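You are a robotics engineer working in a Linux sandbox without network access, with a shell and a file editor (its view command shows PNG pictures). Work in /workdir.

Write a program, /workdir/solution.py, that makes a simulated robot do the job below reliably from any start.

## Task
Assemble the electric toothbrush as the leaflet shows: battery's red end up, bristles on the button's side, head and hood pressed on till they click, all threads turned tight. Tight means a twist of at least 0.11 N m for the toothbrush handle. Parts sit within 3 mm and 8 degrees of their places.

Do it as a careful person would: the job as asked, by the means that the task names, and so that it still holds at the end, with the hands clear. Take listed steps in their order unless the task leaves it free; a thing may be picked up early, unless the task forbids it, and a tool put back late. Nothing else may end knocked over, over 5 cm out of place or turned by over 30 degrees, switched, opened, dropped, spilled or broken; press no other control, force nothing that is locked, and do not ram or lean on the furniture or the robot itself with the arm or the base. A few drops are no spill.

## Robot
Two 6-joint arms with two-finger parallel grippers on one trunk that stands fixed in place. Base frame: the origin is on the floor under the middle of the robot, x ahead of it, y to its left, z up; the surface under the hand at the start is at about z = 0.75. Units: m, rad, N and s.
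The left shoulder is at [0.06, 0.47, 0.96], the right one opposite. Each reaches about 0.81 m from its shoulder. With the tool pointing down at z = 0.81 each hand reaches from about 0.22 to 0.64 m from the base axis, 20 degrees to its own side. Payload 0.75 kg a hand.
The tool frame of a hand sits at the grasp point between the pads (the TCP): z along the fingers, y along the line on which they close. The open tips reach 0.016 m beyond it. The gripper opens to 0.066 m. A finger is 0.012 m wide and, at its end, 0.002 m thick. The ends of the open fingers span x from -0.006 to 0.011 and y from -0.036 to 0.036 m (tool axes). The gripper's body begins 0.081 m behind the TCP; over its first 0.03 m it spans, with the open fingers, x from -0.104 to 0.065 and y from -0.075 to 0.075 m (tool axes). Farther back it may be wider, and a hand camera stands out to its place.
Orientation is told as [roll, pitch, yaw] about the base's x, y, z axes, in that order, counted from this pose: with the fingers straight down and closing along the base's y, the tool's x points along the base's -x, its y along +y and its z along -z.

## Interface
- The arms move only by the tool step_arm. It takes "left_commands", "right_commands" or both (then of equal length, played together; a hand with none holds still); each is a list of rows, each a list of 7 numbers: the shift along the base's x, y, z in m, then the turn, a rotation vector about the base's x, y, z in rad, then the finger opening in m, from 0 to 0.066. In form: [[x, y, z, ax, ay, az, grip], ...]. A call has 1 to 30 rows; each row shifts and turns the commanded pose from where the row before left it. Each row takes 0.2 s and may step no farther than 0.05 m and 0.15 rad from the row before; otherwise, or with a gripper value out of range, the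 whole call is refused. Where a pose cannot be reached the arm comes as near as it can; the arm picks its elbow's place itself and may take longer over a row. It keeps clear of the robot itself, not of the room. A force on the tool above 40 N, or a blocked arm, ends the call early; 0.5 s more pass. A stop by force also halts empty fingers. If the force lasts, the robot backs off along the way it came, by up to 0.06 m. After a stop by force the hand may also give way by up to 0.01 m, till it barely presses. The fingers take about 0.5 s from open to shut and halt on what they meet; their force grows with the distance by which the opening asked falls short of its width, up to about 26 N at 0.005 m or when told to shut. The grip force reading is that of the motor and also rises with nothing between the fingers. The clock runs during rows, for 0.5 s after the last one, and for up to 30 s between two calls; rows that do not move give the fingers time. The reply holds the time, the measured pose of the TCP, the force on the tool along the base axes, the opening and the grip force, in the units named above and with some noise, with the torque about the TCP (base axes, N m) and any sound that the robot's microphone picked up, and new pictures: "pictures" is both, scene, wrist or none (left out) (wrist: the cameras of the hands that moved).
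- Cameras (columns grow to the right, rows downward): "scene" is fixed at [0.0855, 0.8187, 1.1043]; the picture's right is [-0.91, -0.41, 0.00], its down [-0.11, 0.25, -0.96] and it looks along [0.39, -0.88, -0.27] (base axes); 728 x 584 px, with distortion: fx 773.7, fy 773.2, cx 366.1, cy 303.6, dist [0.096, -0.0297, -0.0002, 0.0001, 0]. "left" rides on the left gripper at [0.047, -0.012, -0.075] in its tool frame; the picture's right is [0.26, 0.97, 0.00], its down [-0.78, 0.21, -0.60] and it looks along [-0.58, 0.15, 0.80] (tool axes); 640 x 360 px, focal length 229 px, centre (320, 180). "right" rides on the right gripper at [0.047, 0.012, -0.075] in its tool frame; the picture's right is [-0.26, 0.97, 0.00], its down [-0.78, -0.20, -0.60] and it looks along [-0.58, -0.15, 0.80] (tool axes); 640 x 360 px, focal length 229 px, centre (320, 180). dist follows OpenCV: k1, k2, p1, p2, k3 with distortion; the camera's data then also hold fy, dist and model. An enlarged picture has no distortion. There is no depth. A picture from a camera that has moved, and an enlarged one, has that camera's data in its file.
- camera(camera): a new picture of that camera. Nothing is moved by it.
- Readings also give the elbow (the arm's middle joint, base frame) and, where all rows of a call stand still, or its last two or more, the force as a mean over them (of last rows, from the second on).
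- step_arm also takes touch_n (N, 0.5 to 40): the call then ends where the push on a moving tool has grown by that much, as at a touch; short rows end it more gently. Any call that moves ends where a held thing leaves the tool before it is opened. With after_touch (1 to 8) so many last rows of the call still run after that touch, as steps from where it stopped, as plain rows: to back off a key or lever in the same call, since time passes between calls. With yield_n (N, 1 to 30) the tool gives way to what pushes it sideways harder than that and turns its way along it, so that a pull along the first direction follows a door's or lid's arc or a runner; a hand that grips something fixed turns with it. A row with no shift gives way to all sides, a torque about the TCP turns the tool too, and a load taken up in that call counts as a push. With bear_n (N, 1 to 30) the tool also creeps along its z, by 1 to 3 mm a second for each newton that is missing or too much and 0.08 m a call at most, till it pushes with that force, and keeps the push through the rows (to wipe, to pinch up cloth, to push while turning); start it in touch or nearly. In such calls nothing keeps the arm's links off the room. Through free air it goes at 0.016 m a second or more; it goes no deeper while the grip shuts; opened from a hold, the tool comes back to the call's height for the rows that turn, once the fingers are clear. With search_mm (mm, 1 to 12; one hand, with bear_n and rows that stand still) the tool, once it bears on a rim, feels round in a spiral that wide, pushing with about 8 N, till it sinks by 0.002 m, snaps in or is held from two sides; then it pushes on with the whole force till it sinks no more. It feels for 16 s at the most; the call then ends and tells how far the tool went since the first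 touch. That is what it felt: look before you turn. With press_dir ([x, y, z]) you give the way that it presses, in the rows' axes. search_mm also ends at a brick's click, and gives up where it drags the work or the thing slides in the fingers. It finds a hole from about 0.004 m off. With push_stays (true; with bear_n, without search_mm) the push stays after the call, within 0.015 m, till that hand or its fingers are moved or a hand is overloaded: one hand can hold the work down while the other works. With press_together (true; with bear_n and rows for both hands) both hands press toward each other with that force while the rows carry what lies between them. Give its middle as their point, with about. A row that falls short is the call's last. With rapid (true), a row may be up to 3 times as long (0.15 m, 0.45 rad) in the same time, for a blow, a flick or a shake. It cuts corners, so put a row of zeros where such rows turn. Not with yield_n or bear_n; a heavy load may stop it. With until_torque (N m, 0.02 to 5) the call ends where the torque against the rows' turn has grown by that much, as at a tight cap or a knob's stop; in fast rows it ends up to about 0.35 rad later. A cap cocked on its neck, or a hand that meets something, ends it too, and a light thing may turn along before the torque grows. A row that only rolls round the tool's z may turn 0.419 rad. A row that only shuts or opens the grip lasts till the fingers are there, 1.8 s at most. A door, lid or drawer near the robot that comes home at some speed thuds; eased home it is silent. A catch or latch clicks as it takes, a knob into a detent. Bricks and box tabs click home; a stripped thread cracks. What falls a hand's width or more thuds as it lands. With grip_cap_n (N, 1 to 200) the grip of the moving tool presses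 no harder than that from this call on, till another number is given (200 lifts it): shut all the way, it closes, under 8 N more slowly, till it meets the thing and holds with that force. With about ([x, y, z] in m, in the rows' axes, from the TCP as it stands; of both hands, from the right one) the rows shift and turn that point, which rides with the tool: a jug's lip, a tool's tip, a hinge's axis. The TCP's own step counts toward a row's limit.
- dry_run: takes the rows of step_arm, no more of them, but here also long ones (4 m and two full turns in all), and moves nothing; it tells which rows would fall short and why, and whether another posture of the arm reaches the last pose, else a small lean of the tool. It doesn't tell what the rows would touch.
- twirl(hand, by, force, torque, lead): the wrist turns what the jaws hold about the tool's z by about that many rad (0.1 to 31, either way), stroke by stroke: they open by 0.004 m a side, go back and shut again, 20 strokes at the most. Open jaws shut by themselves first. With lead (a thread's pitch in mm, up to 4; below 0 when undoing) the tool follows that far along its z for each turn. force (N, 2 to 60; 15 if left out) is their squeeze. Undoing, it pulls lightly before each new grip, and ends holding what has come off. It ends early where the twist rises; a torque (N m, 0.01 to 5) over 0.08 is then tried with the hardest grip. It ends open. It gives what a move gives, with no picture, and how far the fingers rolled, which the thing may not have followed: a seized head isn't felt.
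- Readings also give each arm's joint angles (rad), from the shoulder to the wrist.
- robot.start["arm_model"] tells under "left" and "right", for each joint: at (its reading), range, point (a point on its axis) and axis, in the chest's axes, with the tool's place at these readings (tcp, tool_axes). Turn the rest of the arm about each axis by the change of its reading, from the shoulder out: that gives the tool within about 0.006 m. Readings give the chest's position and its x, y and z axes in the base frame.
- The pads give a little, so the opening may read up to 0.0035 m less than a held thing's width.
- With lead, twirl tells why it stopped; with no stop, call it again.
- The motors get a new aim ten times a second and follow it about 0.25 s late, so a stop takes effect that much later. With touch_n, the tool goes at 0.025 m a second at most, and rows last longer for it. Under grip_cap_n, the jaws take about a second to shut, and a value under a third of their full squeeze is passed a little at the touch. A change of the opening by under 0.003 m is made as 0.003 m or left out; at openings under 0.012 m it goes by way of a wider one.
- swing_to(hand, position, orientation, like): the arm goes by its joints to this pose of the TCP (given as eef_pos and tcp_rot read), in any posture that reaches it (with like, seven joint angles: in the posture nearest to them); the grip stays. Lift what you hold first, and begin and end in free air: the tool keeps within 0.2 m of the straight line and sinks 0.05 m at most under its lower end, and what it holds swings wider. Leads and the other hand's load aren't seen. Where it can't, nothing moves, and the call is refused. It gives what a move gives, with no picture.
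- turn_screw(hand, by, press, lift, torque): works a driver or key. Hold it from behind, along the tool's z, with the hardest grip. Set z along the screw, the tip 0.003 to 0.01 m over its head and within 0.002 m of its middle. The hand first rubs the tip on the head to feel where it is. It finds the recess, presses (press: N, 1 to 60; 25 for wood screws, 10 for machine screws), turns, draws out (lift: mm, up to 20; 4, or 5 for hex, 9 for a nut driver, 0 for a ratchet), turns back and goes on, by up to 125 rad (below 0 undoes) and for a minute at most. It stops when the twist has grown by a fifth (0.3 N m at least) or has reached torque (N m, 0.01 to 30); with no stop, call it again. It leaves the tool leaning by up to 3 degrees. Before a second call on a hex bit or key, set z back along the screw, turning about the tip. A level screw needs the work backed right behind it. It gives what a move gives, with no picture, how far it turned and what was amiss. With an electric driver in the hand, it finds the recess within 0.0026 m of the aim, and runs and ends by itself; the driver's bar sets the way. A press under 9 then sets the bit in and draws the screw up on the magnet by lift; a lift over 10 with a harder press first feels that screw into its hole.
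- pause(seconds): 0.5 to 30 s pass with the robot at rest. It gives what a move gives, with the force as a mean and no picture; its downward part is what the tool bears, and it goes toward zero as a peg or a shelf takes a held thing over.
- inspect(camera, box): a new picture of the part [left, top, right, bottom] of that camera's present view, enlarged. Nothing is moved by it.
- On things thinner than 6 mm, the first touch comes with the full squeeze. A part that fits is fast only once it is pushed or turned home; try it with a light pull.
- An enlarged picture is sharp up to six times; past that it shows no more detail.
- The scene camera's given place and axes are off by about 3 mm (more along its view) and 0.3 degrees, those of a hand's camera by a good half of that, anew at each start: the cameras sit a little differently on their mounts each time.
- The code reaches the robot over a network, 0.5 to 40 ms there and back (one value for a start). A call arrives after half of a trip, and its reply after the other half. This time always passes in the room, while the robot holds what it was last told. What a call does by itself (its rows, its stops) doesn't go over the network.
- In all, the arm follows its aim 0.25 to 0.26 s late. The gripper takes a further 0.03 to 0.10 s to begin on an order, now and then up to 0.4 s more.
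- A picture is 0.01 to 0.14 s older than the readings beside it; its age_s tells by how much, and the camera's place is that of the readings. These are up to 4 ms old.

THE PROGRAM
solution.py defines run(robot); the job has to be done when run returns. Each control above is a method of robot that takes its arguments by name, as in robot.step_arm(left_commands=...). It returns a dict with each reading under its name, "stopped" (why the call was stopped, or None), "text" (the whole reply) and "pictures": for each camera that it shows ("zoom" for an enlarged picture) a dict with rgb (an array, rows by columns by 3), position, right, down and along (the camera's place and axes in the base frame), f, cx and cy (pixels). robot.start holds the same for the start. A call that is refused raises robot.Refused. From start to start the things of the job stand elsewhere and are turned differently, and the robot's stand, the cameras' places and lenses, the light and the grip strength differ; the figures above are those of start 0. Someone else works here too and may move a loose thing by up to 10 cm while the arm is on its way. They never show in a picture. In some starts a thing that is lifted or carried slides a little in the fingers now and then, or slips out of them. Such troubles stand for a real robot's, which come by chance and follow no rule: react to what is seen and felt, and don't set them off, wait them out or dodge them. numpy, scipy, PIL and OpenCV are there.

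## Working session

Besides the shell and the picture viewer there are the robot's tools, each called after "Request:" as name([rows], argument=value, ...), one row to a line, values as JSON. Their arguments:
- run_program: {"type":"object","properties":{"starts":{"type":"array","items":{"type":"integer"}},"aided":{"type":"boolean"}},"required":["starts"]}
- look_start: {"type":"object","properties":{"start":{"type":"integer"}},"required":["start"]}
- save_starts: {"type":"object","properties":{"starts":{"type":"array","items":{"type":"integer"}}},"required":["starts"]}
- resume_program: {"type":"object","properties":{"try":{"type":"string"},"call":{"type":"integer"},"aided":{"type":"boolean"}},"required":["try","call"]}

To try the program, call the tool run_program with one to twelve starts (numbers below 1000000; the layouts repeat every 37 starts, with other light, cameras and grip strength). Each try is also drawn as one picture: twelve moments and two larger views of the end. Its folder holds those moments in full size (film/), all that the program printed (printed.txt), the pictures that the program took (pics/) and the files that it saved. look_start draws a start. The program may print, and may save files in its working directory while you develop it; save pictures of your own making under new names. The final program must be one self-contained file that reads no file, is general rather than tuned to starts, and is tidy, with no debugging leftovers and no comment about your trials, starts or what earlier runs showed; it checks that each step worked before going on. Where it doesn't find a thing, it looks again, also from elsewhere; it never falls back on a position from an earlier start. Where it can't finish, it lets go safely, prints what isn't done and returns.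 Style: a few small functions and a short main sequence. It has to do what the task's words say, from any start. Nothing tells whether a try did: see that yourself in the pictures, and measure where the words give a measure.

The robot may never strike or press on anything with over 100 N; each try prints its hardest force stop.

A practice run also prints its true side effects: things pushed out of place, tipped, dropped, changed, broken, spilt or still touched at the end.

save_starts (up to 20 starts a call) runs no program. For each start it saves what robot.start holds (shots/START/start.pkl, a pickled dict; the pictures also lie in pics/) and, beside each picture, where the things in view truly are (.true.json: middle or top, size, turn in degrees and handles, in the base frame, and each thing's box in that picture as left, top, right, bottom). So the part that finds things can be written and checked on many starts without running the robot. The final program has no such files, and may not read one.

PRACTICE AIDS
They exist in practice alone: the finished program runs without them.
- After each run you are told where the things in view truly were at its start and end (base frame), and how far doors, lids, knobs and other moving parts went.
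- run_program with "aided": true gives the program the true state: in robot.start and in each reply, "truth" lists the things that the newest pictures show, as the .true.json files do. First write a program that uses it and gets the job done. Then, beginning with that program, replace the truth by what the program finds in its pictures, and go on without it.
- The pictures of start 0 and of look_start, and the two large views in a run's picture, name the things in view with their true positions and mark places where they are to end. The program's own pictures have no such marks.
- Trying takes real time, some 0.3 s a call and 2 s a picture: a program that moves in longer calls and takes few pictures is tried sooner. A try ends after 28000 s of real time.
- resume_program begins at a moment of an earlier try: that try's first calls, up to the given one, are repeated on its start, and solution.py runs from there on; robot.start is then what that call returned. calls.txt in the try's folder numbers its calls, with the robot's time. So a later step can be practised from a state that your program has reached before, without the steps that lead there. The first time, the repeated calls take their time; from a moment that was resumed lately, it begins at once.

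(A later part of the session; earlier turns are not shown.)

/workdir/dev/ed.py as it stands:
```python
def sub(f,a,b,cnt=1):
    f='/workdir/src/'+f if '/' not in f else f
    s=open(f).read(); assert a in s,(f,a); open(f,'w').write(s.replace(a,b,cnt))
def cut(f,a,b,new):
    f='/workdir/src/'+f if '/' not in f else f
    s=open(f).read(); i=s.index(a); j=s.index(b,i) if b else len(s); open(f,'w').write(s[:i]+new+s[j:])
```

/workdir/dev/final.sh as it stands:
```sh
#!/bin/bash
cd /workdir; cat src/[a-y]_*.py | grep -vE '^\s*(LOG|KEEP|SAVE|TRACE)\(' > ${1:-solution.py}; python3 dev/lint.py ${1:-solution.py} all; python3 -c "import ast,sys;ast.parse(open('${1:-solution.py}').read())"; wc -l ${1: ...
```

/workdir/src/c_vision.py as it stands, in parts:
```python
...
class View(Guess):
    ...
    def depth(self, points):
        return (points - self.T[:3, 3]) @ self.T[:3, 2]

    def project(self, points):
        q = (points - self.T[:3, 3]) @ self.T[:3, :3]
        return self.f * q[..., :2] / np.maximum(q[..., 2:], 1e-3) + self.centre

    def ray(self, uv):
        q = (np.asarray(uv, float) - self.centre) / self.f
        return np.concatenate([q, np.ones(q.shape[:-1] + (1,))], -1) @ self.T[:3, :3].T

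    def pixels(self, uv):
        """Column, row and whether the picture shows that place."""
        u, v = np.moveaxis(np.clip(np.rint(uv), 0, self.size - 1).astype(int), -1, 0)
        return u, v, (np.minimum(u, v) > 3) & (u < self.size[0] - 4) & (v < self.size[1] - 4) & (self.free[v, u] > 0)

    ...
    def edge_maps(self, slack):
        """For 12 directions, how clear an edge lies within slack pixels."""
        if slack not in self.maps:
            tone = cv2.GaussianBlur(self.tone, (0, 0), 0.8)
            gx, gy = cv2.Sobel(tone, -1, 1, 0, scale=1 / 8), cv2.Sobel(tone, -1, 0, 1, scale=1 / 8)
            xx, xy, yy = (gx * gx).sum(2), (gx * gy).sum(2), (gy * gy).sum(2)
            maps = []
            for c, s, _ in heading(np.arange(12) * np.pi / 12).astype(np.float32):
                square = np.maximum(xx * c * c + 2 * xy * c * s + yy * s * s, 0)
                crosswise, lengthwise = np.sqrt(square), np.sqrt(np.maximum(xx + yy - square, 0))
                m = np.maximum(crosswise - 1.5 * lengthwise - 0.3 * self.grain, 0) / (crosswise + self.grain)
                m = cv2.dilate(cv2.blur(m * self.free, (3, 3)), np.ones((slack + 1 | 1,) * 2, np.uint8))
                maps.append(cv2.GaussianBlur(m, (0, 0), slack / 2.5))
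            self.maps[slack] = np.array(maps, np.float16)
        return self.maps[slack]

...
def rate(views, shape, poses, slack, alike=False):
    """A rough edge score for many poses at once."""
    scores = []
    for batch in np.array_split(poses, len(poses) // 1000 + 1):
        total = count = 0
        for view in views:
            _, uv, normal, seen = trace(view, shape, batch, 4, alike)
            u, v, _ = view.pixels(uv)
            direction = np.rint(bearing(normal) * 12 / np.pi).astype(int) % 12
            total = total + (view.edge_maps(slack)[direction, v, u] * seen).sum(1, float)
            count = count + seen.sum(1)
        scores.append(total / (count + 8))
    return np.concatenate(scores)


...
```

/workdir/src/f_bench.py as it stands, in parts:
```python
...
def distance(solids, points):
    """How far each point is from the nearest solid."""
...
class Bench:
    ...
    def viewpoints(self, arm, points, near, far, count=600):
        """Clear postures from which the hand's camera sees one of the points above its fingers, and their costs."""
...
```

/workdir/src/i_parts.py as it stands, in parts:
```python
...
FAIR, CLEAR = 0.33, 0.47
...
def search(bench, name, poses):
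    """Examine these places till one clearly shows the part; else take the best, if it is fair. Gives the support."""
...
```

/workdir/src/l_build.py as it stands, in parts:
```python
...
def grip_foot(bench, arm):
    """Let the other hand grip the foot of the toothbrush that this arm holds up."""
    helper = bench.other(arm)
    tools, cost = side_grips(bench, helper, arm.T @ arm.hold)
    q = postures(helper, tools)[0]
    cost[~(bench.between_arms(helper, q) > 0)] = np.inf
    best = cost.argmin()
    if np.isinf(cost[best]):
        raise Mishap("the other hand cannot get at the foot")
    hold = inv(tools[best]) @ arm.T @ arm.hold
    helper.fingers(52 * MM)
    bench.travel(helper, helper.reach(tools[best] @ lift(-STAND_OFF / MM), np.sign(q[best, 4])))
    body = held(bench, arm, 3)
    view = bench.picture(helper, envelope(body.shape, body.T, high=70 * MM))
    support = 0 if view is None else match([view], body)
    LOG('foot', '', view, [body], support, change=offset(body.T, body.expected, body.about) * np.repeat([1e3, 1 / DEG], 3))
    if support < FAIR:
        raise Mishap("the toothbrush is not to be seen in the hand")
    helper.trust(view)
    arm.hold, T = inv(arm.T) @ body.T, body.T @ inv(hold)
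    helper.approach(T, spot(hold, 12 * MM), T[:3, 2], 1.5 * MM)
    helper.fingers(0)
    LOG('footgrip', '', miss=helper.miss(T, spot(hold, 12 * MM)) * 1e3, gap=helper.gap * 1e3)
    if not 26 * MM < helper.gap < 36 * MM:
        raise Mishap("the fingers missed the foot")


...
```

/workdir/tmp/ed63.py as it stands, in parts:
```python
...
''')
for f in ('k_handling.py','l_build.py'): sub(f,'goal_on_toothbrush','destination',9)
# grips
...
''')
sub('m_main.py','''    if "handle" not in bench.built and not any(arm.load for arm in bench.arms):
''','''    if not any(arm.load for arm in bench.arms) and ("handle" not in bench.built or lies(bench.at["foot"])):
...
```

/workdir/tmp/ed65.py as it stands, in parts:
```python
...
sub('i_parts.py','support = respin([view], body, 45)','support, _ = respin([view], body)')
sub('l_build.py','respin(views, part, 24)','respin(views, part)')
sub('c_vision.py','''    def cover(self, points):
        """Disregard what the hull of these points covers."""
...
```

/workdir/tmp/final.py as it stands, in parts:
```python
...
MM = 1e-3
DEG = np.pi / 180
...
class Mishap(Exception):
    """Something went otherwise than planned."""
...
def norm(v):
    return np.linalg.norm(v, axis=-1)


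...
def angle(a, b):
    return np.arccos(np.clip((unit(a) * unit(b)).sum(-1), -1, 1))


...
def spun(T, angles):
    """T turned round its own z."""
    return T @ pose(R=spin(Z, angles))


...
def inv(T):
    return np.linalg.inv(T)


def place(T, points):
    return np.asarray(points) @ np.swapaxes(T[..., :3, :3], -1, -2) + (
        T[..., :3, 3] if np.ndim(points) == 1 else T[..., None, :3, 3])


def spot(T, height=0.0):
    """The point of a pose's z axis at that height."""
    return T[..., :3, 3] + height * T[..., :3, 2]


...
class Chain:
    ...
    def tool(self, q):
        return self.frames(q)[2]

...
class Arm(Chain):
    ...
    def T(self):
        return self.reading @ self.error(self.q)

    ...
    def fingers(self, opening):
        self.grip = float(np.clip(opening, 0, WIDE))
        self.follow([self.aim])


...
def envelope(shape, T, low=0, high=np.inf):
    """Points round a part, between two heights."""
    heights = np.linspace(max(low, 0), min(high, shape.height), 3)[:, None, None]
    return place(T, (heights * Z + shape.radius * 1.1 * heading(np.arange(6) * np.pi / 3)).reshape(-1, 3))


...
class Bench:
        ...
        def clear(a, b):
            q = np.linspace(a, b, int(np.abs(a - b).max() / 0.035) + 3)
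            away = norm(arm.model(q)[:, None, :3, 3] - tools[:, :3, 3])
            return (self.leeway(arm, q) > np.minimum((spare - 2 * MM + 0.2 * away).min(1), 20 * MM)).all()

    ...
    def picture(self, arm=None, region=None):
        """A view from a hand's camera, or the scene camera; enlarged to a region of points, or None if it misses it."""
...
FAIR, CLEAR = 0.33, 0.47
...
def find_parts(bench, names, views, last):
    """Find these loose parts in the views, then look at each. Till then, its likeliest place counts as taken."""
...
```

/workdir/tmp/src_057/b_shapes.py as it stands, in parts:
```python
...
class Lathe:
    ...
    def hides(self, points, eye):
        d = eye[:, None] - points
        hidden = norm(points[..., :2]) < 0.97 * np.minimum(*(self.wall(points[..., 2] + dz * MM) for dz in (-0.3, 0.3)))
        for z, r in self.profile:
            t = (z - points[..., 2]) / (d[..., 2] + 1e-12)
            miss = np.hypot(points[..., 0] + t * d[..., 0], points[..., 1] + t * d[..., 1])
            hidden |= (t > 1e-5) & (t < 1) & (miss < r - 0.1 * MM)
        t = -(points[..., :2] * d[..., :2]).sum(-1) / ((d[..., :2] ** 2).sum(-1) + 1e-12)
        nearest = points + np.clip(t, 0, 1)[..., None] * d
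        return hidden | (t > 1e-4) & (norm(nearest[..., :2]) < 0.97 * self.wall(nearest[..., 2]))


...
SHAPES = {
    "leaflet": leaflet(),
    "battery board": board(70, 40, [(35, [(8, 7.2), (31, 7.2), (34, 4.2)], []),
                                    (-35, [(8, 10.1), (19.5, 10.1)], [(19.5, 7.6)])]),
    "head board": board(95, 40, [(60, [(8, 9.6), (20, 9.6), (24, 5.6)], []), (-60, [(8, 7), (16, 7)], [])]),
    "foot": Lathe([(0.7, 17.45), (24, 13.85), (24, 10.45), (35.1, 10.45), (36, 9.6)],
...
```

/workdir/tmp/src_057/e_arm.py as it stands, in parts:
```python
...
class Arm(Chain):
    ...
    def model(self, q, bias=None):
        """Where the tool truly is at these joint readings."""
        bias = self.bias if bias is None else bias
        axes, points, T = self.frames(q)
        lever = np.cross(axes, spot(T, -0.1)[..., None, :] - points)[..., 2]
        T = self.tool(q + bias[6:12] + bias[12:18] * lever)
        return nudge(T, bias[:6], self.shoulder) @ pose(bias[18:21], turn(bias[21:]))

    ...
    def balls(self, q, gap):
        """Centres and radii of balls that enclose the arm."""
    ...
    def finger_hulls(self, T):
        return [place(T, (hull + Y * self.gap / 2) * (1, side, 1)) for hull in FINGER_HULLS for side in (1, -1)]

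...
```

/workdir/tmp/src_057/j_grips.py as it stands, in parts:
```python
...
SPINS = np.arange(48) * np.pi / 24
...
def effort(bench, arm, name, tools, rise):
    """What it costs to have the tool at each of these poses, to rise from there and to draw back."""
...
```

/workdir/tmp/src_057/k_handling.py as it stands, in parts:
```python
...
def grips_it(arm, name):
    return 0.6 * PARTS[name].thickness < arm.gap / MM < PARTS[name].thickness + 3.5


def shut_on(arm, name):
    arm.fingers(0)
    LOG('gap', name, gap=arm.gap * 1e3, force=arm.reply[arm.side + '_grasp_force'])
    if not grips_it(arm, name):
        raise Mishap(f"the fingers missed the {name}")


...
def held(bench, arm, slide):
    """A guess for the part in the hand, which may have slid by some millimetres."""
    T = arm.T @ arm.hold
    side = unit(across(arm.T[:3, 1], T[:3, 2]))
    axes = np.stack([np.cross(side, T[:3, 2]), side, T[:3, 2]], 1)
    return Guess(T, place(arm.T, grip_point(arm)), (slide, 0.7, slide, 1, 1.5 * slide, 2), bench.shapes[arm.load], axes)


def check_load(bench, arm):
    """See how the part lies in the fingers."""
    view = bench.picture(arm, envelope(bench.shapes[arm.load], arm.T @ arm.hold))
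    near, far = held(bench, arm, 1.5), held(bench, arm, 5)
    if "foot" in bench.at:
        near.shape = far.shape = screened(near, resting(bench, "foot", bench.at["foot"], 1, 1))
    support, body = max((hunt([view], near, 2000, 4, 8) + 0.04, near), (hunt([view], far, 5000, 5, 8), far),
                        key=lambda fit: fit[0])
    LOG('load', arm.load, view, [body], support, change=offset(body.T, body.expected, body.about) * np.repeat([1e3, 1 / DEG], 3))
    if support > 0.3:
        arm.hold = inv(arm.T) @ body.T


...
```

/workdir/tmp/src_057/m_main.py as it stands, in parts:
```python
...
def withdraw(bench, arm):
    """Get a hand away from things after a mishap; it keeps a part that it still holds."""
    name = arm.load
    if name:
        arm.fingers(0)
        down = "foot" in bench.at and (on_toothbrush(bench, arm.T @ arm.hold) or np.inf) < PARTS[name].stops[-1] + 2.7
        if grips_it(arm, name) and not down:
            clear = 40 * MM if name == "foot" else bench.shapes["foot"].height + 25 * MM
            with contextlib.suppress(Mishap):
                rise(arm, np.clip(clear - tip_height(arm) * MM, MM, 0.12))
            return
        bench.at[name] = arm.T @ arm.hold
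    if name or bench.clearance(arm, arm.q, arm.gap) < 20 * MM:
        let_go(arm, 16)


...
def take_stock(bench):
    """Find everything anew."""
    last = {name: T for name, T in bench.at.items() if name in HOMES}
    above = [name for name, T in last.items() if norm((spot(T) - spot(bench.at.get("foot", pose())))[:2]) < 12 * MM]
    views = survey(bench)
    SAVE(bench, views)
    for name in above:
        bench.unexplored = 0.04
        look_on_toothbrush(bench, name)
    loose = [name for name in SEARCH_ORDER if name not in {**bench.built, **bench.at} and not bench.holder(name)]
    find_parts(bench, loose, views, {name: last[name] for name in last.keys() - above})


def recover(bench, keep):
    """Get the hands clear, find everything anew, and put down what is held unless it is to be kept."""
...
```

View /workdir/tmp/a.png

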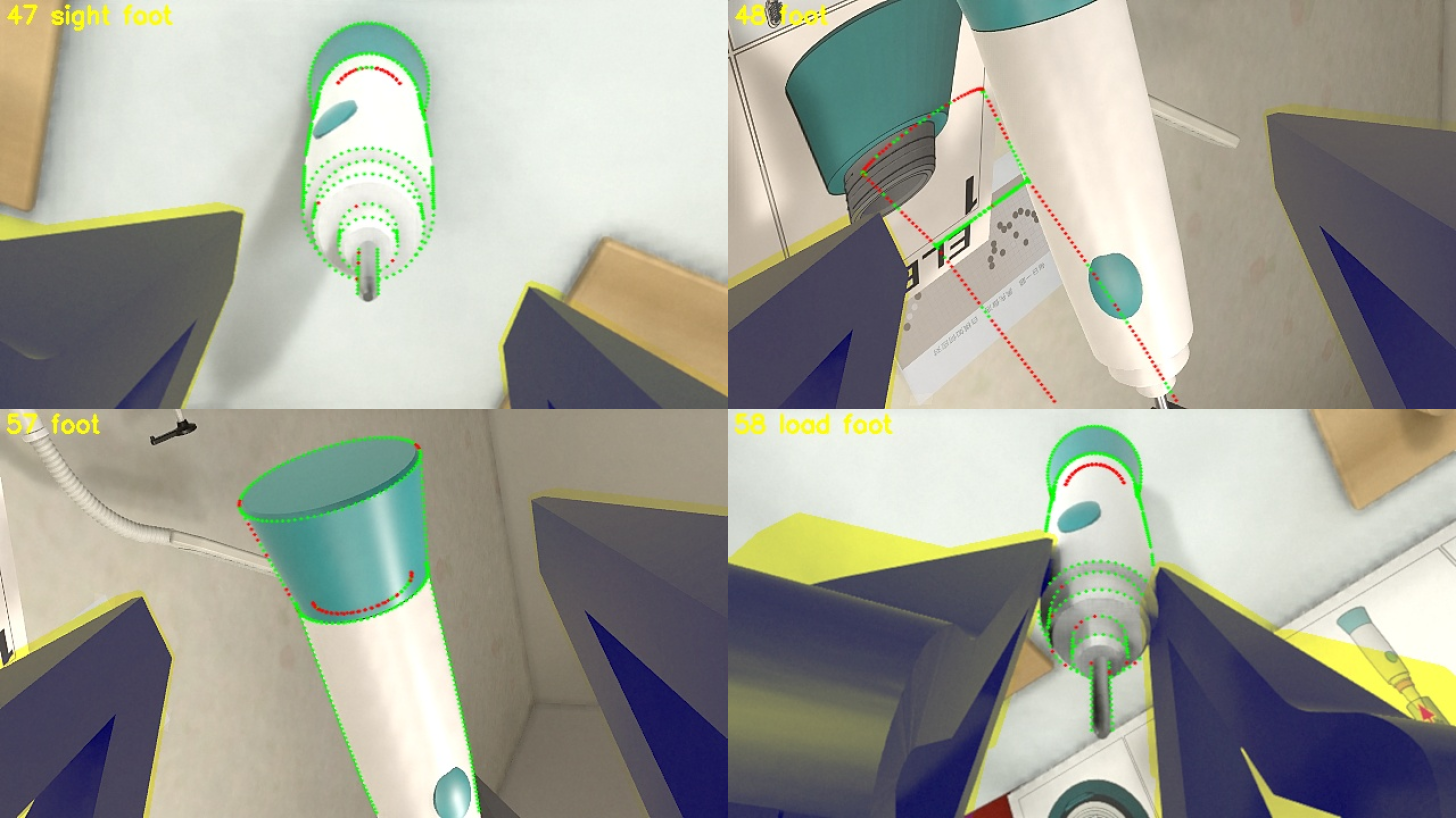

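```bash
cd /workdir && grep -hE '^[0-9]+ foot ' runs/05[3-7]*/log.txt | cut -c1-100; grep -h "MISHAP" runs/05[3-7]*/log.txt | cut -c1-200; dev/final.sh tmp/final.py
```

```text
45 foot  0.52 change=[-1.0,-0.0,0.3,-1.8,-0.1,-0.0]
107 foot  0.46 change=[2.4,-0.3,-0.5,-0.8,0.2,0.1]
41 foot  0.58 change=[0.5,-0.1,0.8,-1.3,0.8,0.1]
48 foot  0.58 change=[0.6,0.0,2.2,-2.3,0.3,0.0]
39 foot  0.63 change=[0.2,4.5,0.6,1.6,-1.0,-0.2]
48 foot  0.29 change=[2.1,0.1,-10.9,-0.5,0.1,0.1]
60 foot  0.56 change=[0.2,-0.5,1.9,-0.8,0.8,0.0]
45 foot  0.62 change=[0.1,0.2,1.4,1.1,0.3,0.0]
45 foot  0.59 change=[-0.9,0.7,0.7,-1.6,0.6,0.0]
43 foot  0.62 change=[-0.36,-0.08,-0.81,-0.42,0.49,0.01]
22 foot  0.55 change=[-0.6,-0.2,0.2,-1.8,0.8,0.1]
42 foot  0.59 change=[-1.4,-0.1,-1.0,-1.3,0.8,0.1]
61 foot  0.56 change=[-2.9,0.7,-0.8,-1.9,-0.2,-0.1]
49 foot  0.55 change=[2.7,-0.3,-0.0,-0.3,0.8,-0.0]
49 foot  0.62 change=[0.1,0.3,1.7,0.7,0.8,0.0]
51 foot  0.56 change=[-0.01,0.0,-0.32,-0.3,0.96,0.02]
48 foot  0.36 change=[5.0,-0.2,4.5,1.0,-27.5,-1.9]
57 foot  0.63 change=[0.7,-0.3,-0.1,-1.9,0.5,0.0]
40 foot  0.53 change=[-1.7,-0.0,0.4,-1.4,-0.0,0.1]
   MISHAP @195 Mishap('the battery cannot be brought to the toothbrush') fit_part:2121 fetch:2088 plan_grip:1750
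   MISHAP @383 Mishap('the battery cannot be brought to the toothbrush') fit_part:2121 fetch:2088 plan_grip:1750
   MISHAP @409 Mishap('the ring is not to be found') fit_part:2121 fetch:2088 plan_grip:1743
   MISHAP @577 Mishap('the ring cannot be brought to the toothbrush') fit_part:2121 fetch:2088 plan_grip:1750
   MISHAP @432 Mishap('the button is not to be seen') fit_part:2157 fetch:2127 face_button:2115 turn_button:2090
   MISHAP @508 Mishap('the button is not to be seen') fit_part:2157 fetch:2127 face_button:2115 turn_button:2090
   MISHAP @577 Mishap('the button is not to be seen') fit_part:2157 fetch:2127 face_button:2115 turn_button:2090
   MISHAP @338 Mishap('the toothbrush is not to be seen in the hand') tighten:2057 grip_foot:2024
   MISHAP @185 Mishap('the handle is not to be seen in the hand') fit_part:2161 thread_on:1893 hover:1869 measure:1840
   MISHAP @230 Mishap('the handle is not to be seen in the hand') fit_part:2161 thread_on:1893 hover:1869 measure:1840
   MISHAP @286 Mishap('the handle is not where it was') recover:2229 unload:1730 put_down:1722 look_at:1620
   MISHAP @739 Mishap('the hood does not go on') fit_part:2161 thread_on:1904
   MISHAP @749 Halt('the right arm stopped: out of reach') travel:994 swing:751 steer:759 follow:765 _act2:2365 act:723
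   MISHAP @775 Mishap('there is no place to put the hood down') recover:2229 unload:1731
   MISHAP @361 Mishap('test') fall:2462
   MISHAP @433 Halt('the left arm stopped: stopped (left hand): the held thing left the tool; the commanded pose is now the measured one') put_down:1755 carry:1740 travel:996 swing:748 _act2:2413 act:
   MISHAP @68 Halt('the left arm stopped: stopped (left hand): the held thing left the tool; the commanded pose is now the measured one') put_down:1755 carry:1740 travel:996 swing:748 _act2:2413 act:7
   MISHAP @73 Halt('the left arm stopped: stopped in row 5 (left hand): the held thing left the tool; the commanded pose is now the measured one') move:1781 rise:1701 glide:780 follow:766 _act2:2413 a
   MISHAP @159 Halt('the left arm stopped: stopped (left hand): the held thing left the tool; the commanded pose is now the measured one') fetch:2180 carry:1740 travel:996 swing:748 _act2:2413 act:724
   MISHAP @414 Mishap('the fingers missed the foot') tighten:2101 grip_foot:2075
unused globals {'ORANGE', 'run', 'WOOD', 'GLASS'}
unused method ray
unused local hides {'eye'}
unused attrs set()
long [183, 585, 970, 1072, 1252, 1255, 1257, 1301, 1453, 1488, 1533, 1641, 1801, 2140]
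2302 tmp/final.py
```

```bash
cd /workdir && cp -r src tmp/src_058 && cat > tmp/ed67.py <<'EOF'
from ed import *
# memory
sub('c_vision.py','self.maps[slack] = np.array(maps, np.float16)','self.maps[slack] = np.rint(255 * np.array(maps)).astype(np.uint8)')
sub('c_vision.py','"""For 12 directions, how clear an edge lies within slack pixels."""','"""For 12 directions, how clear an edge lies within slack pixels, from 0 to 255."""')
sub('c_vision.py','(view.edge_maps(slack)[direction, v, u] * seen).sum(1, float)','(view.edge_maps(slack)[direction, v, u] * seen).sum(1) / 255')
sub('m_main.py','''    find_parts(bench, loose, views, {name: last[name] for name in last.keys() - above})
''','''    find_parts(bench, loose, views, {name: last[name] for name in last.keys() - above})
    for view in views:
        view.maps.clear()
''')
cut('c_vision.py','    def ray(self, uv):','    def pixels(self','')
# hanging toothbrush
sub('k_handling.py','''def shut_on(arm, name):''','''def hangs(arm):
    """Tells whether the toothbrush has slid down in the fingers to its collar, neck or shaft; if so, notes how far."""
    slid = arm.load == "foot" and arm.hold[2, 3] > 90 * MM and MM < arm.gap < 21.5 * MM
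    if slid:
        arm.hold[2, 3] = np.interp(arm.gap / MM, (3, 10, 19.5), (136, 126, 118)) * MM
    return slid


def shut_on(arm, name):''')
sub('k_handling.py','''    view = bench.picture(arm, envelope(bench.shapes[arm.load], arm.T @ arm.hold))
    near, far = held(bench, arm, 1.5), held(bench, arm, 5)''','''    near, far = held(bench, arm, 3 if hangs(arm) else 1.5), held(bench, arm, 5)
    view = bench.picture(arm, envelope(near.shape, near.T))''')
sub('m_main.py','if grips_it(arm, name) and not down:','if hangs(arm) or grips_it(arm, name) and not down:')
sub('l_build.py','''    body = held(bench, arm, 3)
    view = bench.picture(helper''','''    arm.fingers(0)
    if arm.gap < 21.5 * MM:
        raise Mishap("the toothbrush has slid in the fingers")
    body = held(bench, arm, 3)
    view = bench.picture(helper''')
sub('l_build.py','''    if support < FAIR:
        raise Mishap("the toothbrush is not to be seen in the hand")''','''    if support < FAIR or angle(body.T[:3, 2], Z) > 12 * DEG:
        raise Mishap("the toothbrush is not to be seen upright in the hand")''')
EOF
PYTHONPATH=dev python3 tmp/ed67.py && dev/final.sh tmp/final.py && awk 'length>120 {print FILENAME": "FNR": "$0}' src/*.py | grep -v 'LOG('; grep -n "\.ray(" dev/dbg.py src/*.py
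```

```text
unused globals {'ORANGE', 'WOOD', 'GLASS', 'run'}
unused local hides {'eye'}
unused attrs set()
long [183, 581, 966, 1068, 1248, 1251, 1253, 1297, 1449, 1484, 1529, 1637, 1805, 2147]
2311 tmp/final.py
src/b_shapes.py: 58:         return points, 0 * points + self.tangents[::coarse], ((eye[:, None] - points) * self.sides[::coarse]).sum(-1) >= 0
src/e_arm.py: 10: BIAS_SPREAD = np.r_[[0.003] * 3, [0.006] * 3, [0.025] * 6, [0.03, 0.03, 0.05, 0.1, 0.1, 0.01], [0.0007] * 3, [0.004] * 3]
src/f_bench.py: 120:             steps = np.array([Z * up + inward * back for up in (0.03, 0.06, 0.1, 0.15, 0.22) for back in (0, 0.06, 0.15)])
src/f_bench.py: 222:                 hulls = [c + r * ring for c, r in zip(*arm.balls(arm.q, arm.gap)) if r > 15 * MM] + arm.finger_hulls(arm.T)
src/h_survey.py: 21:     interest = np.exp(-(norm(points - arm.shoulder) / 0.8) ** 6) * (1 + 3 * (points[:, 0] < bench.at["leaflet"][0, 3] - 0.09))
src/h_survey.py: 24:         q, cost = bench.viewpoints(arm, points[interest > np.median(interest)], bench.unexplored + 0.16, bench.unexplored + 0.28)
src/h_survey.py: 26:         shown = arm.lens.pixels(arm.lens.project(in_hand))[2] * np.minimum(0.33 / norm(in_hand - arm.mount[:3, 3]), 1) ** 2
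src/h_survey.py: 73:     """A frame whose y counts from a line that is surely on the desk: near its edge if that is clear, else the boards'."""
src/i_parts.py: 108:     """Look closely at a loose part: again if it is unclear, and till the hood's ends are told apart. Gives the support."""
src/i_parts.py: 143:         if search(bench, name, [T for T in poses if distance(taken, spot(T, SHAPES[name].height / 2)) > 2 * MM]) > CLEAR:
src/j_grips.py: 44:         cost += np.where((np.abs(bristles[..., 1]) > 0.3) & (np.abs(tilt[:, None]) < 60 * DEG), np.inf, np.minimum(askew, 1.2))
src/j_grips.py: 153:     """The best place at which to set a part down on its way: the cost of the harder leg, the pose, the arm and the hold."""
src/k_handling.py: 161:     """Move a part that is hard to get, or one of the others that hinders it. Gives the one moved, if any was worth it."""
src/l_build.py: 332:     cost = np.minimum(effort(bench, arm, "head", spun(T, SPINS) @ inv(hold), height), 9) + 2 * np.maximum(fronts[:, 0], 0)
```

```bash
cd /workdir && cat > tmp/ed68.py <<'EOF'
from ed import *
sub('b_shapes.py','''        return points, 0 * points + self.tangents[::coarse], ((eye[:, None] - points) * self.sides[::coarse]).sum(-1) >= 0''',
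'''        seen = ((eye[:, None] - points) * self.sides[::coarse]).sum(-1) >= 0
        return points, 0 * points + self.tangents[::coarse], seen''')
sub('e_arm.py','''BIAS_SPREAD = np.r_[[0.003] * 3, [0.006] * 3, [0.025] * 6, [0.03, 0.03, 0.05, 0.1, 0.1, 0.01], [0.0007] * 3, [0.004] * 3]''',
'''# How far off may be: the arm's mounting, the joints' zeros, their give under the hand's weight, and the tool.
BIAS_SPREAD = np.array([3, 3, 3, 6, 6, 6, *[25] * 6, 30, 30, 50, 100, 100, 10, 0.7, 0.7, 0.7, 4, 4, 4]) * 1e-3''')
sub('f_bench.py','''            steps = np.array([Z * up + inward * back for up in (0.03, 0.06, 0.1, 0.15, 0.22) for back in (0, 0.06, 0.15)])''',
'''            steps = MM * np.array([Z * up + inward * back for up in (30, 60, 100, 150, 220) for back in (0, 60, 150)])''')
sub('f_bench.py','''                hulls = [c + r * ring for c, r in zip(*arm.balls(arm.q, arm.gap)) if r > 15 * MM] + arm.finger_hulls(arm.T)
                hulls = [hull for hull in hulls if view.depth(hull.mean(0)) < depth]''',
'''                hulls = [c + r * ring for c, r in zip(*arm.balls(arm.q, arm.gap)) if r > 15 * MM]
                hulls = [hull for hull in hulls + arm.finger_hulls(arm.T) if view.depth(hull.mean(0)) < depth]''')
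sub('h_survey.py','''    interest = np.exp(-(norm(points - arm.shoulder) / 0.8) ** 6) * (1 + 3 * (points[:, 0] < bench.at["leaflet"][0, 3] - 0.09))
    visited = np.empty((0, 6))
    for _ in range(count):
        q, cost = bench.viewpoints(arm, points[interest > np.median(interest)], bench.unexplored + 0.16, bench.unexplored + 0.28)
        in_hand = place(inv(arm.model(q)), points)
        shown = arm.lens.pixels(arm.lens.project(in_hand))[2] * np.minimum(0.33 / norm(in_hand - arm.mount[:3, 3]), 1) ** 2
''','''    in_front = points[:, 0] < bench.at["leaflet"][0, 3] - 0.09
    interest = np.exp(-(norm(points - arm.shoulder) / 0.8) ** 6) * (1 + 3 * in_front)
    near, visited = bench.unexplored + 0.16, np.empty((0, 6))
    for _ in range(count):
        q, cost = bench.viewpoints(arm, points[interest > np.median(interest)], near, near + 0.12)
        in_hand = place(inv(arm.model(q)), points)
        nearness = np.minimum(0.33 / norm(in_hand - arm.mount[:3, 3]), 1)
        shown = arm.lens.pixels(arm.lens.project(in_hand))[2] * nearness ** 2
''')
sub('h_survey.py','''"""A frame whose y counts from a line that is surely on the desk: near its edge if that is clear, else the boards'."""''',
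'''"""A frame whose y counts from a line surely on the desk: near its edge if that is clear, else the boards'."""''')
sub('i_parts.py','''"""Look closely at a loose part: again if it is unclear, and till the hood's ends are told apart. Gives the support."""''',
'''"""Look closely at a loose part: again if it is unclear, or till the hood's ends are clear. Gives the support."""''')
sub('i_parts.py','''        if search(bench, name, [T for T in poses if distance(taken, spot(T, SHAPES[name].height / 2)) > 2 * MM]) > CLEAR:''',
'''        poses = [T for T in poses if distance(taken, spot(T, SHAPES[name].height / 2)) > 2 * MM]
        if search(bench, name, poses) > CLEAR:''')
sub('j_grips.py','''        cost += np.where((np.abs(bristles[..., 1]) > 0.3) & (np.abs(tilt[:, None]) < 60 * DEG), np.inf, np.minimum(askew, 1.2))''',
'''        squeezed = (np.abs(bristles[..., 1]) > 0.3) & (np.abs(tilt[:, None]) < 60 * DEG)
        cost += np.where(squeezed, np.inf, np.minimum(askew, 1.2))''')
sub('j_grips.py','''"""The best place at which to set a part down on its way: the cost of the harder leg, the pose, the arm and the hold."""''',
'''"""The best place to set a part down on its way: the cost of the harder leg, the pose, the arm and the hold."""''')
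sub('k_handling.py','''"""Move a part that is hard to get, or one of the others that hinders it. Gives the one moved, if any was worth it."""''',
'''"""Move a part that is hard to get, or another that hinders it. Gives the one moved, if any was worth it."""''')
sub('l_build.py','''    cost = np.minimum(effort(bench, arm, "head", spun(T, SPINS) @ inv(hold), height), 9) + 2 * np.maximum(fronts[:, 0], 0)
''','''    cost = effort(bench, arm, "head", spun(T, SPINS) @ inv(hold), height)
    cost = np.minimum(cost, 9) + 2 * np.maximum(fronts[:, 0], 0)
''')
sub('c_vision.py','''        hidden = norm''','''        hidden = norm''') if False else None
EOF
PYTHONPATH=dev python3 tmp/ed68.py && dev/final.sh tmp/final.py; dev/b.sh dev/f1.py
```

```text
unused globals {'WOOD', 'run', 'ORANGE', 'GLASS'}
unused local hides {'eye'}
unused attrs set()
long []
2318 tmp/final.py
```

Request:
run_program(starts=[1030,1031,1032,1033,1034,1035])

```text
start 1030: the program ran to its end; ended at 677 s after 601 calls; force stops 0; side effects: none; picture: runs/058_start1030/film.png
truly, at the start (base frame, m): toothbrush foot middle [0.408, 0.124, 0.768], turned -106.0 degrees; toothbrush battery middle [0.414, 0.228, 0.775], turned -6.0 degrees; colour ring middle [0.326, 0.0, 0.77], turned -73.0 degrees; toothbrush handle middle [0.359, 0.277, 0.771], turned 52.0 degrees; brush head middle [0.343, -0.057, 0.79], turned -73.0 degrees; toothbrush hood middle [0.393, -0.1, 0.77], turned 151.0 degrees; brush head board middle [0.343, -0.057, 0.762], turned -73.0 degrees; battery board middle [0.356, 0.276, 0.767], turned -87.0 degrees; toothbrush leaflet middle [0.565, 0.14, 0.883], turned -90.0 degrees; hand soap pump middle [0.726, -0.036, 0.937], slid to -0.0 (shut 0.0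, open 0.013); hand soap bottle collar middle [0.734, -0.043, 0.836], turned -132.0 degrees; hand soap bottle middle [0.734, -0.043, 0.828], turned -132.0 degrees; round cap middle [0.733, 0.051, 0.829], turned -82.0 degrees; crumpled tissue middle [0.622, 0.469, 0.757], its own corners [[0.555, 0.482, 0.76], [0.608, 0.405, 0.758], [0.688, 0.449, 0.756], [0.653, 0.536, 0.755]], 74% lying open; cooling lotion bottle middle [0.733, 0.051, 0.788], turned -82.0 degrees
truly, at the end (base frame, m): toothbrush foot middle [0.406, 0.132, 0.768], turned 13.0 degrees; colour ring middle [0.406, 0.131, 0.861], turned -97.0 degrees; toothbrush handle middle [0.406, 0.132, 0.828], turned -119.0 degrees; brush head middle [0.406, 0.132, 0.897], turned -120.0 degrees; toothbrush hood middle [0.406, 0.132, 0.892], turned -97.0 degrees; battery board middle [0.358, 0.275, 0.767], turned -86.0 degrees; toothbrush leaflet middle [0.565, 0.14, 0.883], turned -90.0 degrees
truly, parts that move: hand soap pump slides from 0 (shut) to 13 (open) mm: -0 at the start, -0 to -0 on the way, -0 at the end; laptop lid turns from 0 (shut) to 135 (open) degrees: -0 at the start, -0 to -0 on the way, -0 at the end; right desk drawer slides from 0 (shut) to 350 (open) mm: 0 at the start, 0 to 0 on the way, 0 at the end
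0@0 1@58 2@59 3@112 4@177 5@253 6@339 7@398 8@491 DONE

start 1031: the program ran to its end; ended at 810 s after 610 calls; force stops 0; side effects: none; picture: runs/058_start1031/film.png
truly, at the start (base frame, m): toothbrush foot middle [0.369, 0.092, 0.768], turned -87.0 degrees; toothbrush battery middle [0.418, 0.209, 0.783], turned 142.0 degrees; colour ring middle [0.368, 0.007, 0.77], turned -101.0 degrees; toothbrush handle middle [0.395, 0.253, 0.771], turned 129.0 degrees; brush head middle [0.356, -0.052, 0.79], turned -101.0 degrees; toothbrush hood middle [0.407, -0.01, 0.77], turned -116.0 degrees; battery board middle [0.371, 0.233, 0.767], turned -74.0 degrees; toothbrush leaflet middle [0.565, 0.09, 0.883], turned -90.0 degrees; brush head board middle [0.357, -0.052, 0.762], turned -101.0 degrees; crumpled tissue middle [0.622, 0.419, 0.757], its own corners [[0.555, 0.432, 0.76], [0.608, 0.355, 0.758], [0.688, 0.399, 0.756], [0.653, 0.486, 0.755]], 74% lying open
truly, at the end (base frame, m): toothbrush foot middle [0.369, 0.093, 0.768], turned -22.0 degrees; colour ring middle [0.369, 0.093, 0.861], turned 105.0 degrees; toothbrush handle middle [0.369, 0.093, 0.828], turned -143.0 degrees; brush head middle [0.369, 0.093, 0.897], turned -140.0 degrees; toothbrush hood middle [0.458, -0.007, 0.762], turned -180.0 degrees; brush head board middle [0.356, -0.053, 0.762], turned -101.0 degrees; toothbrush leaflet middle [0.565, 0.09, 0.883], turned -90.0 degrees; battery board middle [0.371, 0.233, 0.767], turned -74.0 degrees; clear sprayer hood middle [0.795, 0.085, 0.844], turned -80.0 degrees; sprayer button middle [0.795, 0.085, 0.845], slid to -0.0 (shut 0.0, open 0.004); sprayer top middle [0.795, 0.085, 0.798], turned -80.0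 degrees; travel spray bottle middle [0.795, 0.085, 0.789], turned -80.0 degrees; leather pouch middle [0.753, 0.198, 0.789]
truly, parts that move: sprayer button slides from 0 (shut) to 4 (open) mm: -0 at the start, -0 to -0 on the way, -0 at the end; right desk drawer slides from 0 (shut) to 350 (open) mm: 0 at the start, 0 to 0 on the way, 0 at the end; hand soap pump slides from 0 (shut) to 13 (open) mm: -0 at the start, -0 to -0 on the way, -0 at the end
0@0 1@63 2@64 3@131 4@208 5@284 6@362 7@419 8@515 Mishap: the hood is not where it was
Mishap: the hood cannot be brought to the toothbrush
EXC Stop('enough') [('run', 2416), ('<lambda>', 2487), ('steps', 2482), ('persevere', 2324), ('TRACE', 2474)]

start 1032: the program ran to its end; ended at 781 s after 706 calls; force stops 0; side effects: none; picture: runs/058_start1032/film.png
truly, at the start (base frame, m): toothbrush foot middle [0.399, 0.146, 0.768], turned -69.0 degrees; toothbrush battery middle [0.302, 0.345, 0.757], turned 108.0 degrees; colour ring middle [0.356, 0.011, 0.77], turned -116.0 degrees; toothbrush handle middle [0.422, 0.413, 0.763], turned 12.0 degrees; brush head middle [0.329, -0.042, 0.79], turned -116.0 degrees; toothbrush hood middle [0.412, 0.074, 0.762], turned -178.0 degrees; brush head board middle [0.33, -0.043, 0.762], turned -116.0 degrees; toothbrush leaflet middle [0.562, 0.137, 0.883], turned -91.0 degrees; battery board middle [0.378, 0.335, 0.767], turned -72.0 degrees; hand soap pump middle [0.726, -0.036, 0.937], slid to -0.0 (shut 0.0, open 0.013); hand soap bottle collar middle [0.734, -0.043, 0.836], turned -132.0 degrees; hand soap bottle middle [0.734, -0.043, 0.828], turned -132.0 degrees; crumpled tissue middle [0.622, 0.469, 0.757], its own corners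 [[0.555, 0.482, 0.76], [0.608, 0.405, 0.758], [0.688, 0.449, 0.756], [0.653, 0.536, 0.755]], 74% lying open
truly, at the end (base frame, m): toothbrush foot middle [0.329, 0.131, 0.768], turned 70.0 degrees; colour ring middle [0.328, 0.132, 0.861], turned -141.0 degrees; toothbrush handle middle [0.329, 0.131, 0.828], turned -150.0 degrees; brush head middle [0.328, 0.132, 0.897], turned -150.0 degrees; toothbrush hood middle [0.329, 0.131, 0.892], turned 143.0 degrees; battery board middle [0.378, 0.335, 0.767], turned -72.0 degrees; toothbrush leaflet middle [0.562, 0.137, 0.883], turned -91.0 degrees
truly, parts that move: hand soap pump slides from 0 (shut) to 13 (open) mm: -0 at the start, -0 to -0 on the way, -0 at the end; laptop lid turns from 0 (shut) to 135 (open) degrees: -0 at the start, -0 to -0 on the way, -0 at the end; right desk drawer slides from 0 (shut) to 350 (open) mm: 0 at the start, 0 to 0 on the way, 0 at the end
0@0 1@57 2@93 3@221 4@292 5@381 6@457 7@519 8@600 DONE

start 1033: the program ran to its end; ended at 730 s after 649 calls; force stops 0; side effects: none; picture: runs/058_start1033/film.png
truly, at the start (base frame, m): toothbrush foot middle [0.363, 0.098, 0.768], turned -84.0 degrees; toothbrush battery middle [0.4, 0.19, 0.757], turned -9.0 degrees; colour ring middle [0.34, -0.041, 0.77], turned -96.0 degrees; toothbrush handle middle [0.26, 0.288, 0.763], turned -166.0 degrees; brush head middle [0.332, -0.1, 0.79], turned -96.0 degrees; toothbrush hood middle [0.34, 0.054, 0.762], turned -61.0 degrees; brush head board middle [0.333, -0.1, 0.762], turned -96.0 degrees; battery board middle [0.391, 0.292, 0.767], turned -100.0 degrees; toothbrush leaflet middle [0.562, 0.096, 0.883], turned -90.0 degrees
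truly, at the end (base frame, m): toothbrush foot middle [0.334, 0.147, 0.768], turned 122.0 degrees; colour ring middle [0.334, 0.147, 0.861], turned -26.0 degrees; toothbrush handle middle [0.334, 0.147, 0.828], turned -22.0 degrees; brush head middle [0.334, 0.147, 0.897], turned -22.0 degrees; toothbrush hood middle [0.334, 0.147, 0.892], turned -67.0 degrees; battery board middle [0.391, 0.292, 0.767], turned -100.0 degrees
truly, parts that move: hand soap pump slides from 0 (shut) to 13 (open) mm: -0 at the start, -0 to -0 on the way, -0 at the end; right desk drawer slides from 0 (shut) to 350 (open) mm: 0 at the start, 0 to 0 on the way, 0 at the end
0@0 1@55 2@94 3@162 4@240 5@316 6@387 7@449 8@549 DONE

start 1034: the program ran to its end; ended at 374 s after 213 calls; force stops 0; side effects: none; picture: runs/058_start1034/film.png
truly, at the start (base frame, m): toothbrush foot middle [0.333, 0.102, 0.768], turned -101.0 degrees; toothbrush battery middle [0.312, 0.237, 0.783], turned -26.0 degrees; colour ring middle [0.32, -0.02, 0.77], turned -90.0 degrees; toothbrush handle middle [0.401, 0.215, 0.763], turned -172.0 degrees; brush head middle [0.319, -0.08, 0.79], turned -90.0 degrees; toothbrush hood middle [0.382, -0.166, 0.762], turned 9.0 degrees; brush head board middle [0.32, -0.08, 0.762], turned -90.0 degrees; battery board middle [0.304, 0.221, 0.767], turned -70.0 degrees; toothbrush leaflet middle [0.515, 0.09, 0.883], turned -90.0 degrees; hand soap bottle middle [0.684, -0.093, 0.828], turned -132.0 degrees; round cap middle [0.684, 0.0, 0.829], turned -82.0 degrees; cooling lotion bottle middle [0.684, 0.0, 0.788], turned -82.0 degrees
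truly, at the end (base frame, m): toothbrush foot middle [0.333, 0.102, 0.768], turned -101.0 degrees; toothbrush battery middle [0.312, 0.237, 0.783], turned -26.0 degrees; colour ring middle [0.32, -0.02, 0.77], turned -90.0 degrees; toothbrush handle middle [0.401, 0.215, 0.763], turned -172.0 degrees; brush head middle [0.319, -0.08, 0.79], turned -90.0 degrees; toothbrush hood middle [0.382, -0.166, 0.762], turned 9.0 degrees; battery board middle [0.304, 0.221, 0.767], turned -70.0 degrees; brush head board middle [0.32, -0.08, 0.762], turned -90.0 degrees; toothbrush leaflet middle [0.515, 0.09, 0.883], turned -90.0 degrees; crumpled tissue middle [0.572, 0.419, 0.757], its own corners [[0.505, 0.432, 0.76], [0.558, 0.355, 0.758], [0.638, 0.399, 0.756], [0.603, 0.486, 0.755]], 74% lying open; round cap middle [0.684, 0.0, 0.829], turned -82.0 degrees; cooling lotion bottle middle [0.684, 0.0, 0.788], turned -82.0 degrees; hair tie middle [0.635, 0.515, 0.752]
truly, parts that move: hand soap pump slides from 0 (shut) to 13 (open) mm: -0 at the start, -0 to -0 on the way, -0 at the end
0@0 1@61 2@62 Mishap: the battery is not where it was
Mishap: the battery is not where it was
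EXC Stop('enough') [('run', 2416), ('<lambda>', 2487), ('steps', 2482), ('persevere', 2324), ('TRACE', 2474)]

start 1035: the program ran to its end; ended at 819 s after 673 calls; force stops 0; side effects: none; picture: runs/058_start1035/film.png
truly, at the start (base frame, m): toothbrush foot middle [0.382, 0.207, 0.768], turned -59.0 degrees; toothbrush battery middle [0.418, 0.375, 0.775], turned -131.0 degrees; colour ring middle [0.368, 0.102, 0.77], turned -92.0 degrees; toothbrush handle middle [0.416, 0.305, 0.763], turned 15.0 degrees; brush head middle [0.365, 0.042, 0.79], turned -92.0 degrees; toothbrush hood middle [0.396, 0.002, 0.77], turned -180.0 degrees; brush head board middle [0.366, 0.042, 0.762], turned -92.0 degrees; battery board middle [0.344, 0.327, 0.767], turned -82.0 degrees; toothbrush leaflet middle [0.561, 0.161, 0.883], turned -90.0 degrees; crumpled tissue middle [0.622, 0.519, 0.757], its own corners [[0.555, 0.532, 0.76], [0.608, 0.455, 0.758], [0.688, 0.499, 0.756], [0.653, 0.586, 0.755]], 74% lying open; leather pouch middle [0.753, 0.298, 0.789]; USB plug middle [0.766, 0.446, 0.758], turned 82.0 degrees; hair tie middle [0.685, 0.615, 0.752]
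truly, at the end (base frame, m): toothbrush foot middle [0.38, 0.214, 0.768], turned -44.0 degrees; colour ring middle [0.38, 0.214, 0.861], turned 105.0 degrees; toothbrush handle middle [0.38, 0.214, 0.828], turned -129.0 degrees; brush head middle [0.38, 0.214, 0.897], turned -128.0 degrees; toothbrush hood middle [0.38, 0.214, 0.892], turned 99.0 degrees; battery board middle [0.344, 0.327, 0.767], turned -82.0 degrees; toothbrush leaflet middle [0.561, 0.161, 0.883], turned -90.0 degrees
truly, parts that move: right desk drawer slides from 0 (shut) to 350 (open) mm: 0 at the start, 0 to 0 on the way, 0 at the end
0@0 1@58 2@59 3@113 4@182 Mishap: the left arm has no clear way
5@310 6@384 7@439 8@546 DONE
```

```bash
cd /workdir; grep -v '^   adv' runs/058_start1034/log.txt | grep -v "find head\|find hood\|drop" | cut -c1-220 | head -90
```

```text
- landmark leaflet 0.45 at=[516.6,89.0,750.1]
- landmark boards [0.46, 0.44] at=[[302.7,215.6,750.2],[319.0,-87.2,749.9]]
- landmark foot 0.49 at=[332.1,97.9,749.8]
- landmark leaflet 0.36 at=[514.8,86.6,750.3]
- landmark boards [0.48, 0.52] at=[[304.0,217.3,749.9],[320.2,-86.7,750.1]]
- landmark foot 0.7 at=[333.5,97.0,749.9]
- edge  0.45 y=-304.0 front=-272.0
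- find ring 0.58 at=[320.2,-26.8,770.2] axis=[0.0,-0.0,1.0]
- find battery 0.45 at=[312.6,233.1,783.1] axis=[-0.0,0.0,1.0]
- find battery 0.21 at=[419.6,-126.2,756.0] axis=[-0.02,-1.0,0.04]
- find battery 0.18 at=[328.6,-265.5,753.9] axis=[-1.0,-0.0,0.01]
- find battery 0.17 at=[492.5,-312.5,758.9] axis=[0.07,-1.0,-0.04]
- find battery 0.16 at=[250.7,-265.1,755.5] axis=[1.0,-0.02,0.01]
- find battery 0.16 at=[462.9,-130.7,755.9] axis=[0.48,-0.88,-0.07]
- find battery 0.15 at=[431.2,-250.6,756.9] axis=[-0.97,0.11,-0.2]
- find handle 0.38 at=[402.5,210.5,762.2] axis=[-0.09,1.0,-0.03]
- find handle 0.3 at=[405.1,178.3,763.9] axis=[0.07,-1.0,0.0]
0 sight ring [0.61]
1 sight battery [0.49]
2 sight handle [0.51]
3 sight handle [0.28, 0.27, 0.27]
- respin  [0.57, 0.33, 0.52] by=-0.04
4 sight head [0.57]
5 sight hood [0.24, 0.28, 0.26]
6 sight hood [0.27, 0.16, 0.27]
7 sight hood [0.44, 0.27, 0.26]
8 ends hood [0.45, 0.43]
9 sight hood [0.57]
10 ends hood [0.5, 0.49]
11 sight hood [0.5]
12 ends hood [0.51, 0.46]
   AT {'foot': [334, 97, 768], 'ring': [320, -28, 770], 'battery': [313, 232, 783], 'handle': [401, 212, 764], 'head': [321, -88, 790], 'hood': [382, -172, 762]}
   [s1 @61 t=103 484MB]
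- site  here=[0.33,0.1,0.75] cost=0.19 best=[0.34,0.09,0.75] there=0.08
   [s2 @62 t=103 484MB]
- grip battery cost=1.1 tilt=-0.0 left=1.0 take=0.0
13 sight battery [0.3, 0.3, 0.3]
   MISHAP @65 Mishap('the battery is not where it was') fit_part:2230 fetch:2202 pick:1709 look_at:1680
   [m66 @66 t=106 484MB]
- landmark leaflet 0.38 at=[514.7,86.0,750.6]
- landmark boards [0.47, 0.47] at=[[304.5,217.4,749.8],[320.4,-85.9,750.1]]
- landmark foot 0.62 at=[333.5,97.5,750.0]
- edge  0.33 y=-303.0 front=-271.0
- find ring 0.57 at=[320.4,-25.7,770.0] axis=[0.0,0.0,1.0]
- find battery 0.62 at=[312.8,233.7,783.0] axis=[-0.0,-0.0,1.0]
- find battery 0.2 at=[350.2,-265.0,752.7] axis=[-1.0,0.0,-0.01]
- find battery 0.2 at=[384.0,-265.1,752.8] axis=[1.0,-0.01,-0.01]
- find battery 0.17 at=[500.0,-260.6,751.0] axis=[1.0,0.03,-0.03]
- find battery 0.15 at=[417.2,-260.7,752.9] axis=[-0.01,1.0,-0.02]
- find handle 0.52 at=[402.3,211.2,762.4] axis=[-0.1,1.0,-0.01]
- find handle 0.32 at=[405.4,178.8,763.1] axis=[0.09,-1.0,0.03]
- find handle 0.18 at=[390.8,177.0,763.7] axis=[0.62,-0.79,0.01]
- find handle 0.18 at=[349.8,119.6,767.3] axis=[-0.57,-0.78,0.24]
- find handle 0.17 at=[335.2,233.5,767.7] axis=[-0.99,0.1,-0.05]
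14 sight ring [0.59]
15 sight battery [0.37, 0.37, 0.37]
16 sight battery [0.47, 0.46, 0.46]
17 sight battery [0.24, 0.25, 0.3]
18 sight battery [0.24, 0.25, 0.28]
19 sight battery [0.3, 0.03, 0.32]
20 sight battery [0.16, 0.24, 0.29]
21 sight battery [0.19, 0.17, 0.18]
22 sight battery [0.15, 0.21, 0.16]
23 sight battery [0.14, 0.03, 0.27]
24 sight battery [0.17, 0.05, 0.21]
25 sight battery [0.13, 0.01, 0.17]
26 sight battery [0.28, 0.03, 0.21]
27 sight battery [0.24, 0.25, 0.24]
28 sight battery [0.23, 0.23, 0.27]
29 sight battery [0.04, 0.04, 0.22]
30 sight battery [0.27, 0.27, 0.47]
31 sight battery [0.06, 0.08, 0.25]
32 sight battery [0.14, 0.22, 0.22]
33 sight handle [0.54]
34 sight handle [0.28, 0.27, 0.27]
- respin  [0.57, 0.33, 0.52] by=-0.14
35 sight head [0.57]
36 sight hood [0.37, 0.4, 0.45]
37 ends hood [0.45, 0.43]
38 sight hood [0.44, 0.44, 0.44]
39 ends hood [0.44, 0.41]
40 sight hood [0.44, 0.44, 0.44]
41 ends hood [0.41, 0.39]
42 sight hood [0.55]
43 ends hood [0.46, 0.43]
- site  here=[0.33,0.1,0.75] cost=0.2 best=[0.34,0.09,0.75] there=0.07
- grip battery cost=1.1 tilt=-0.0 left=1.0 take=0.0
44 sight battery [0.32, 0.31, 0.32]
   MISHAP @156 Mishap('the battery is not where it was') fit_part:2230 fetch:2202 pick:1709 look_at:1680
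   [m157 @157 t=240 520MB]
```

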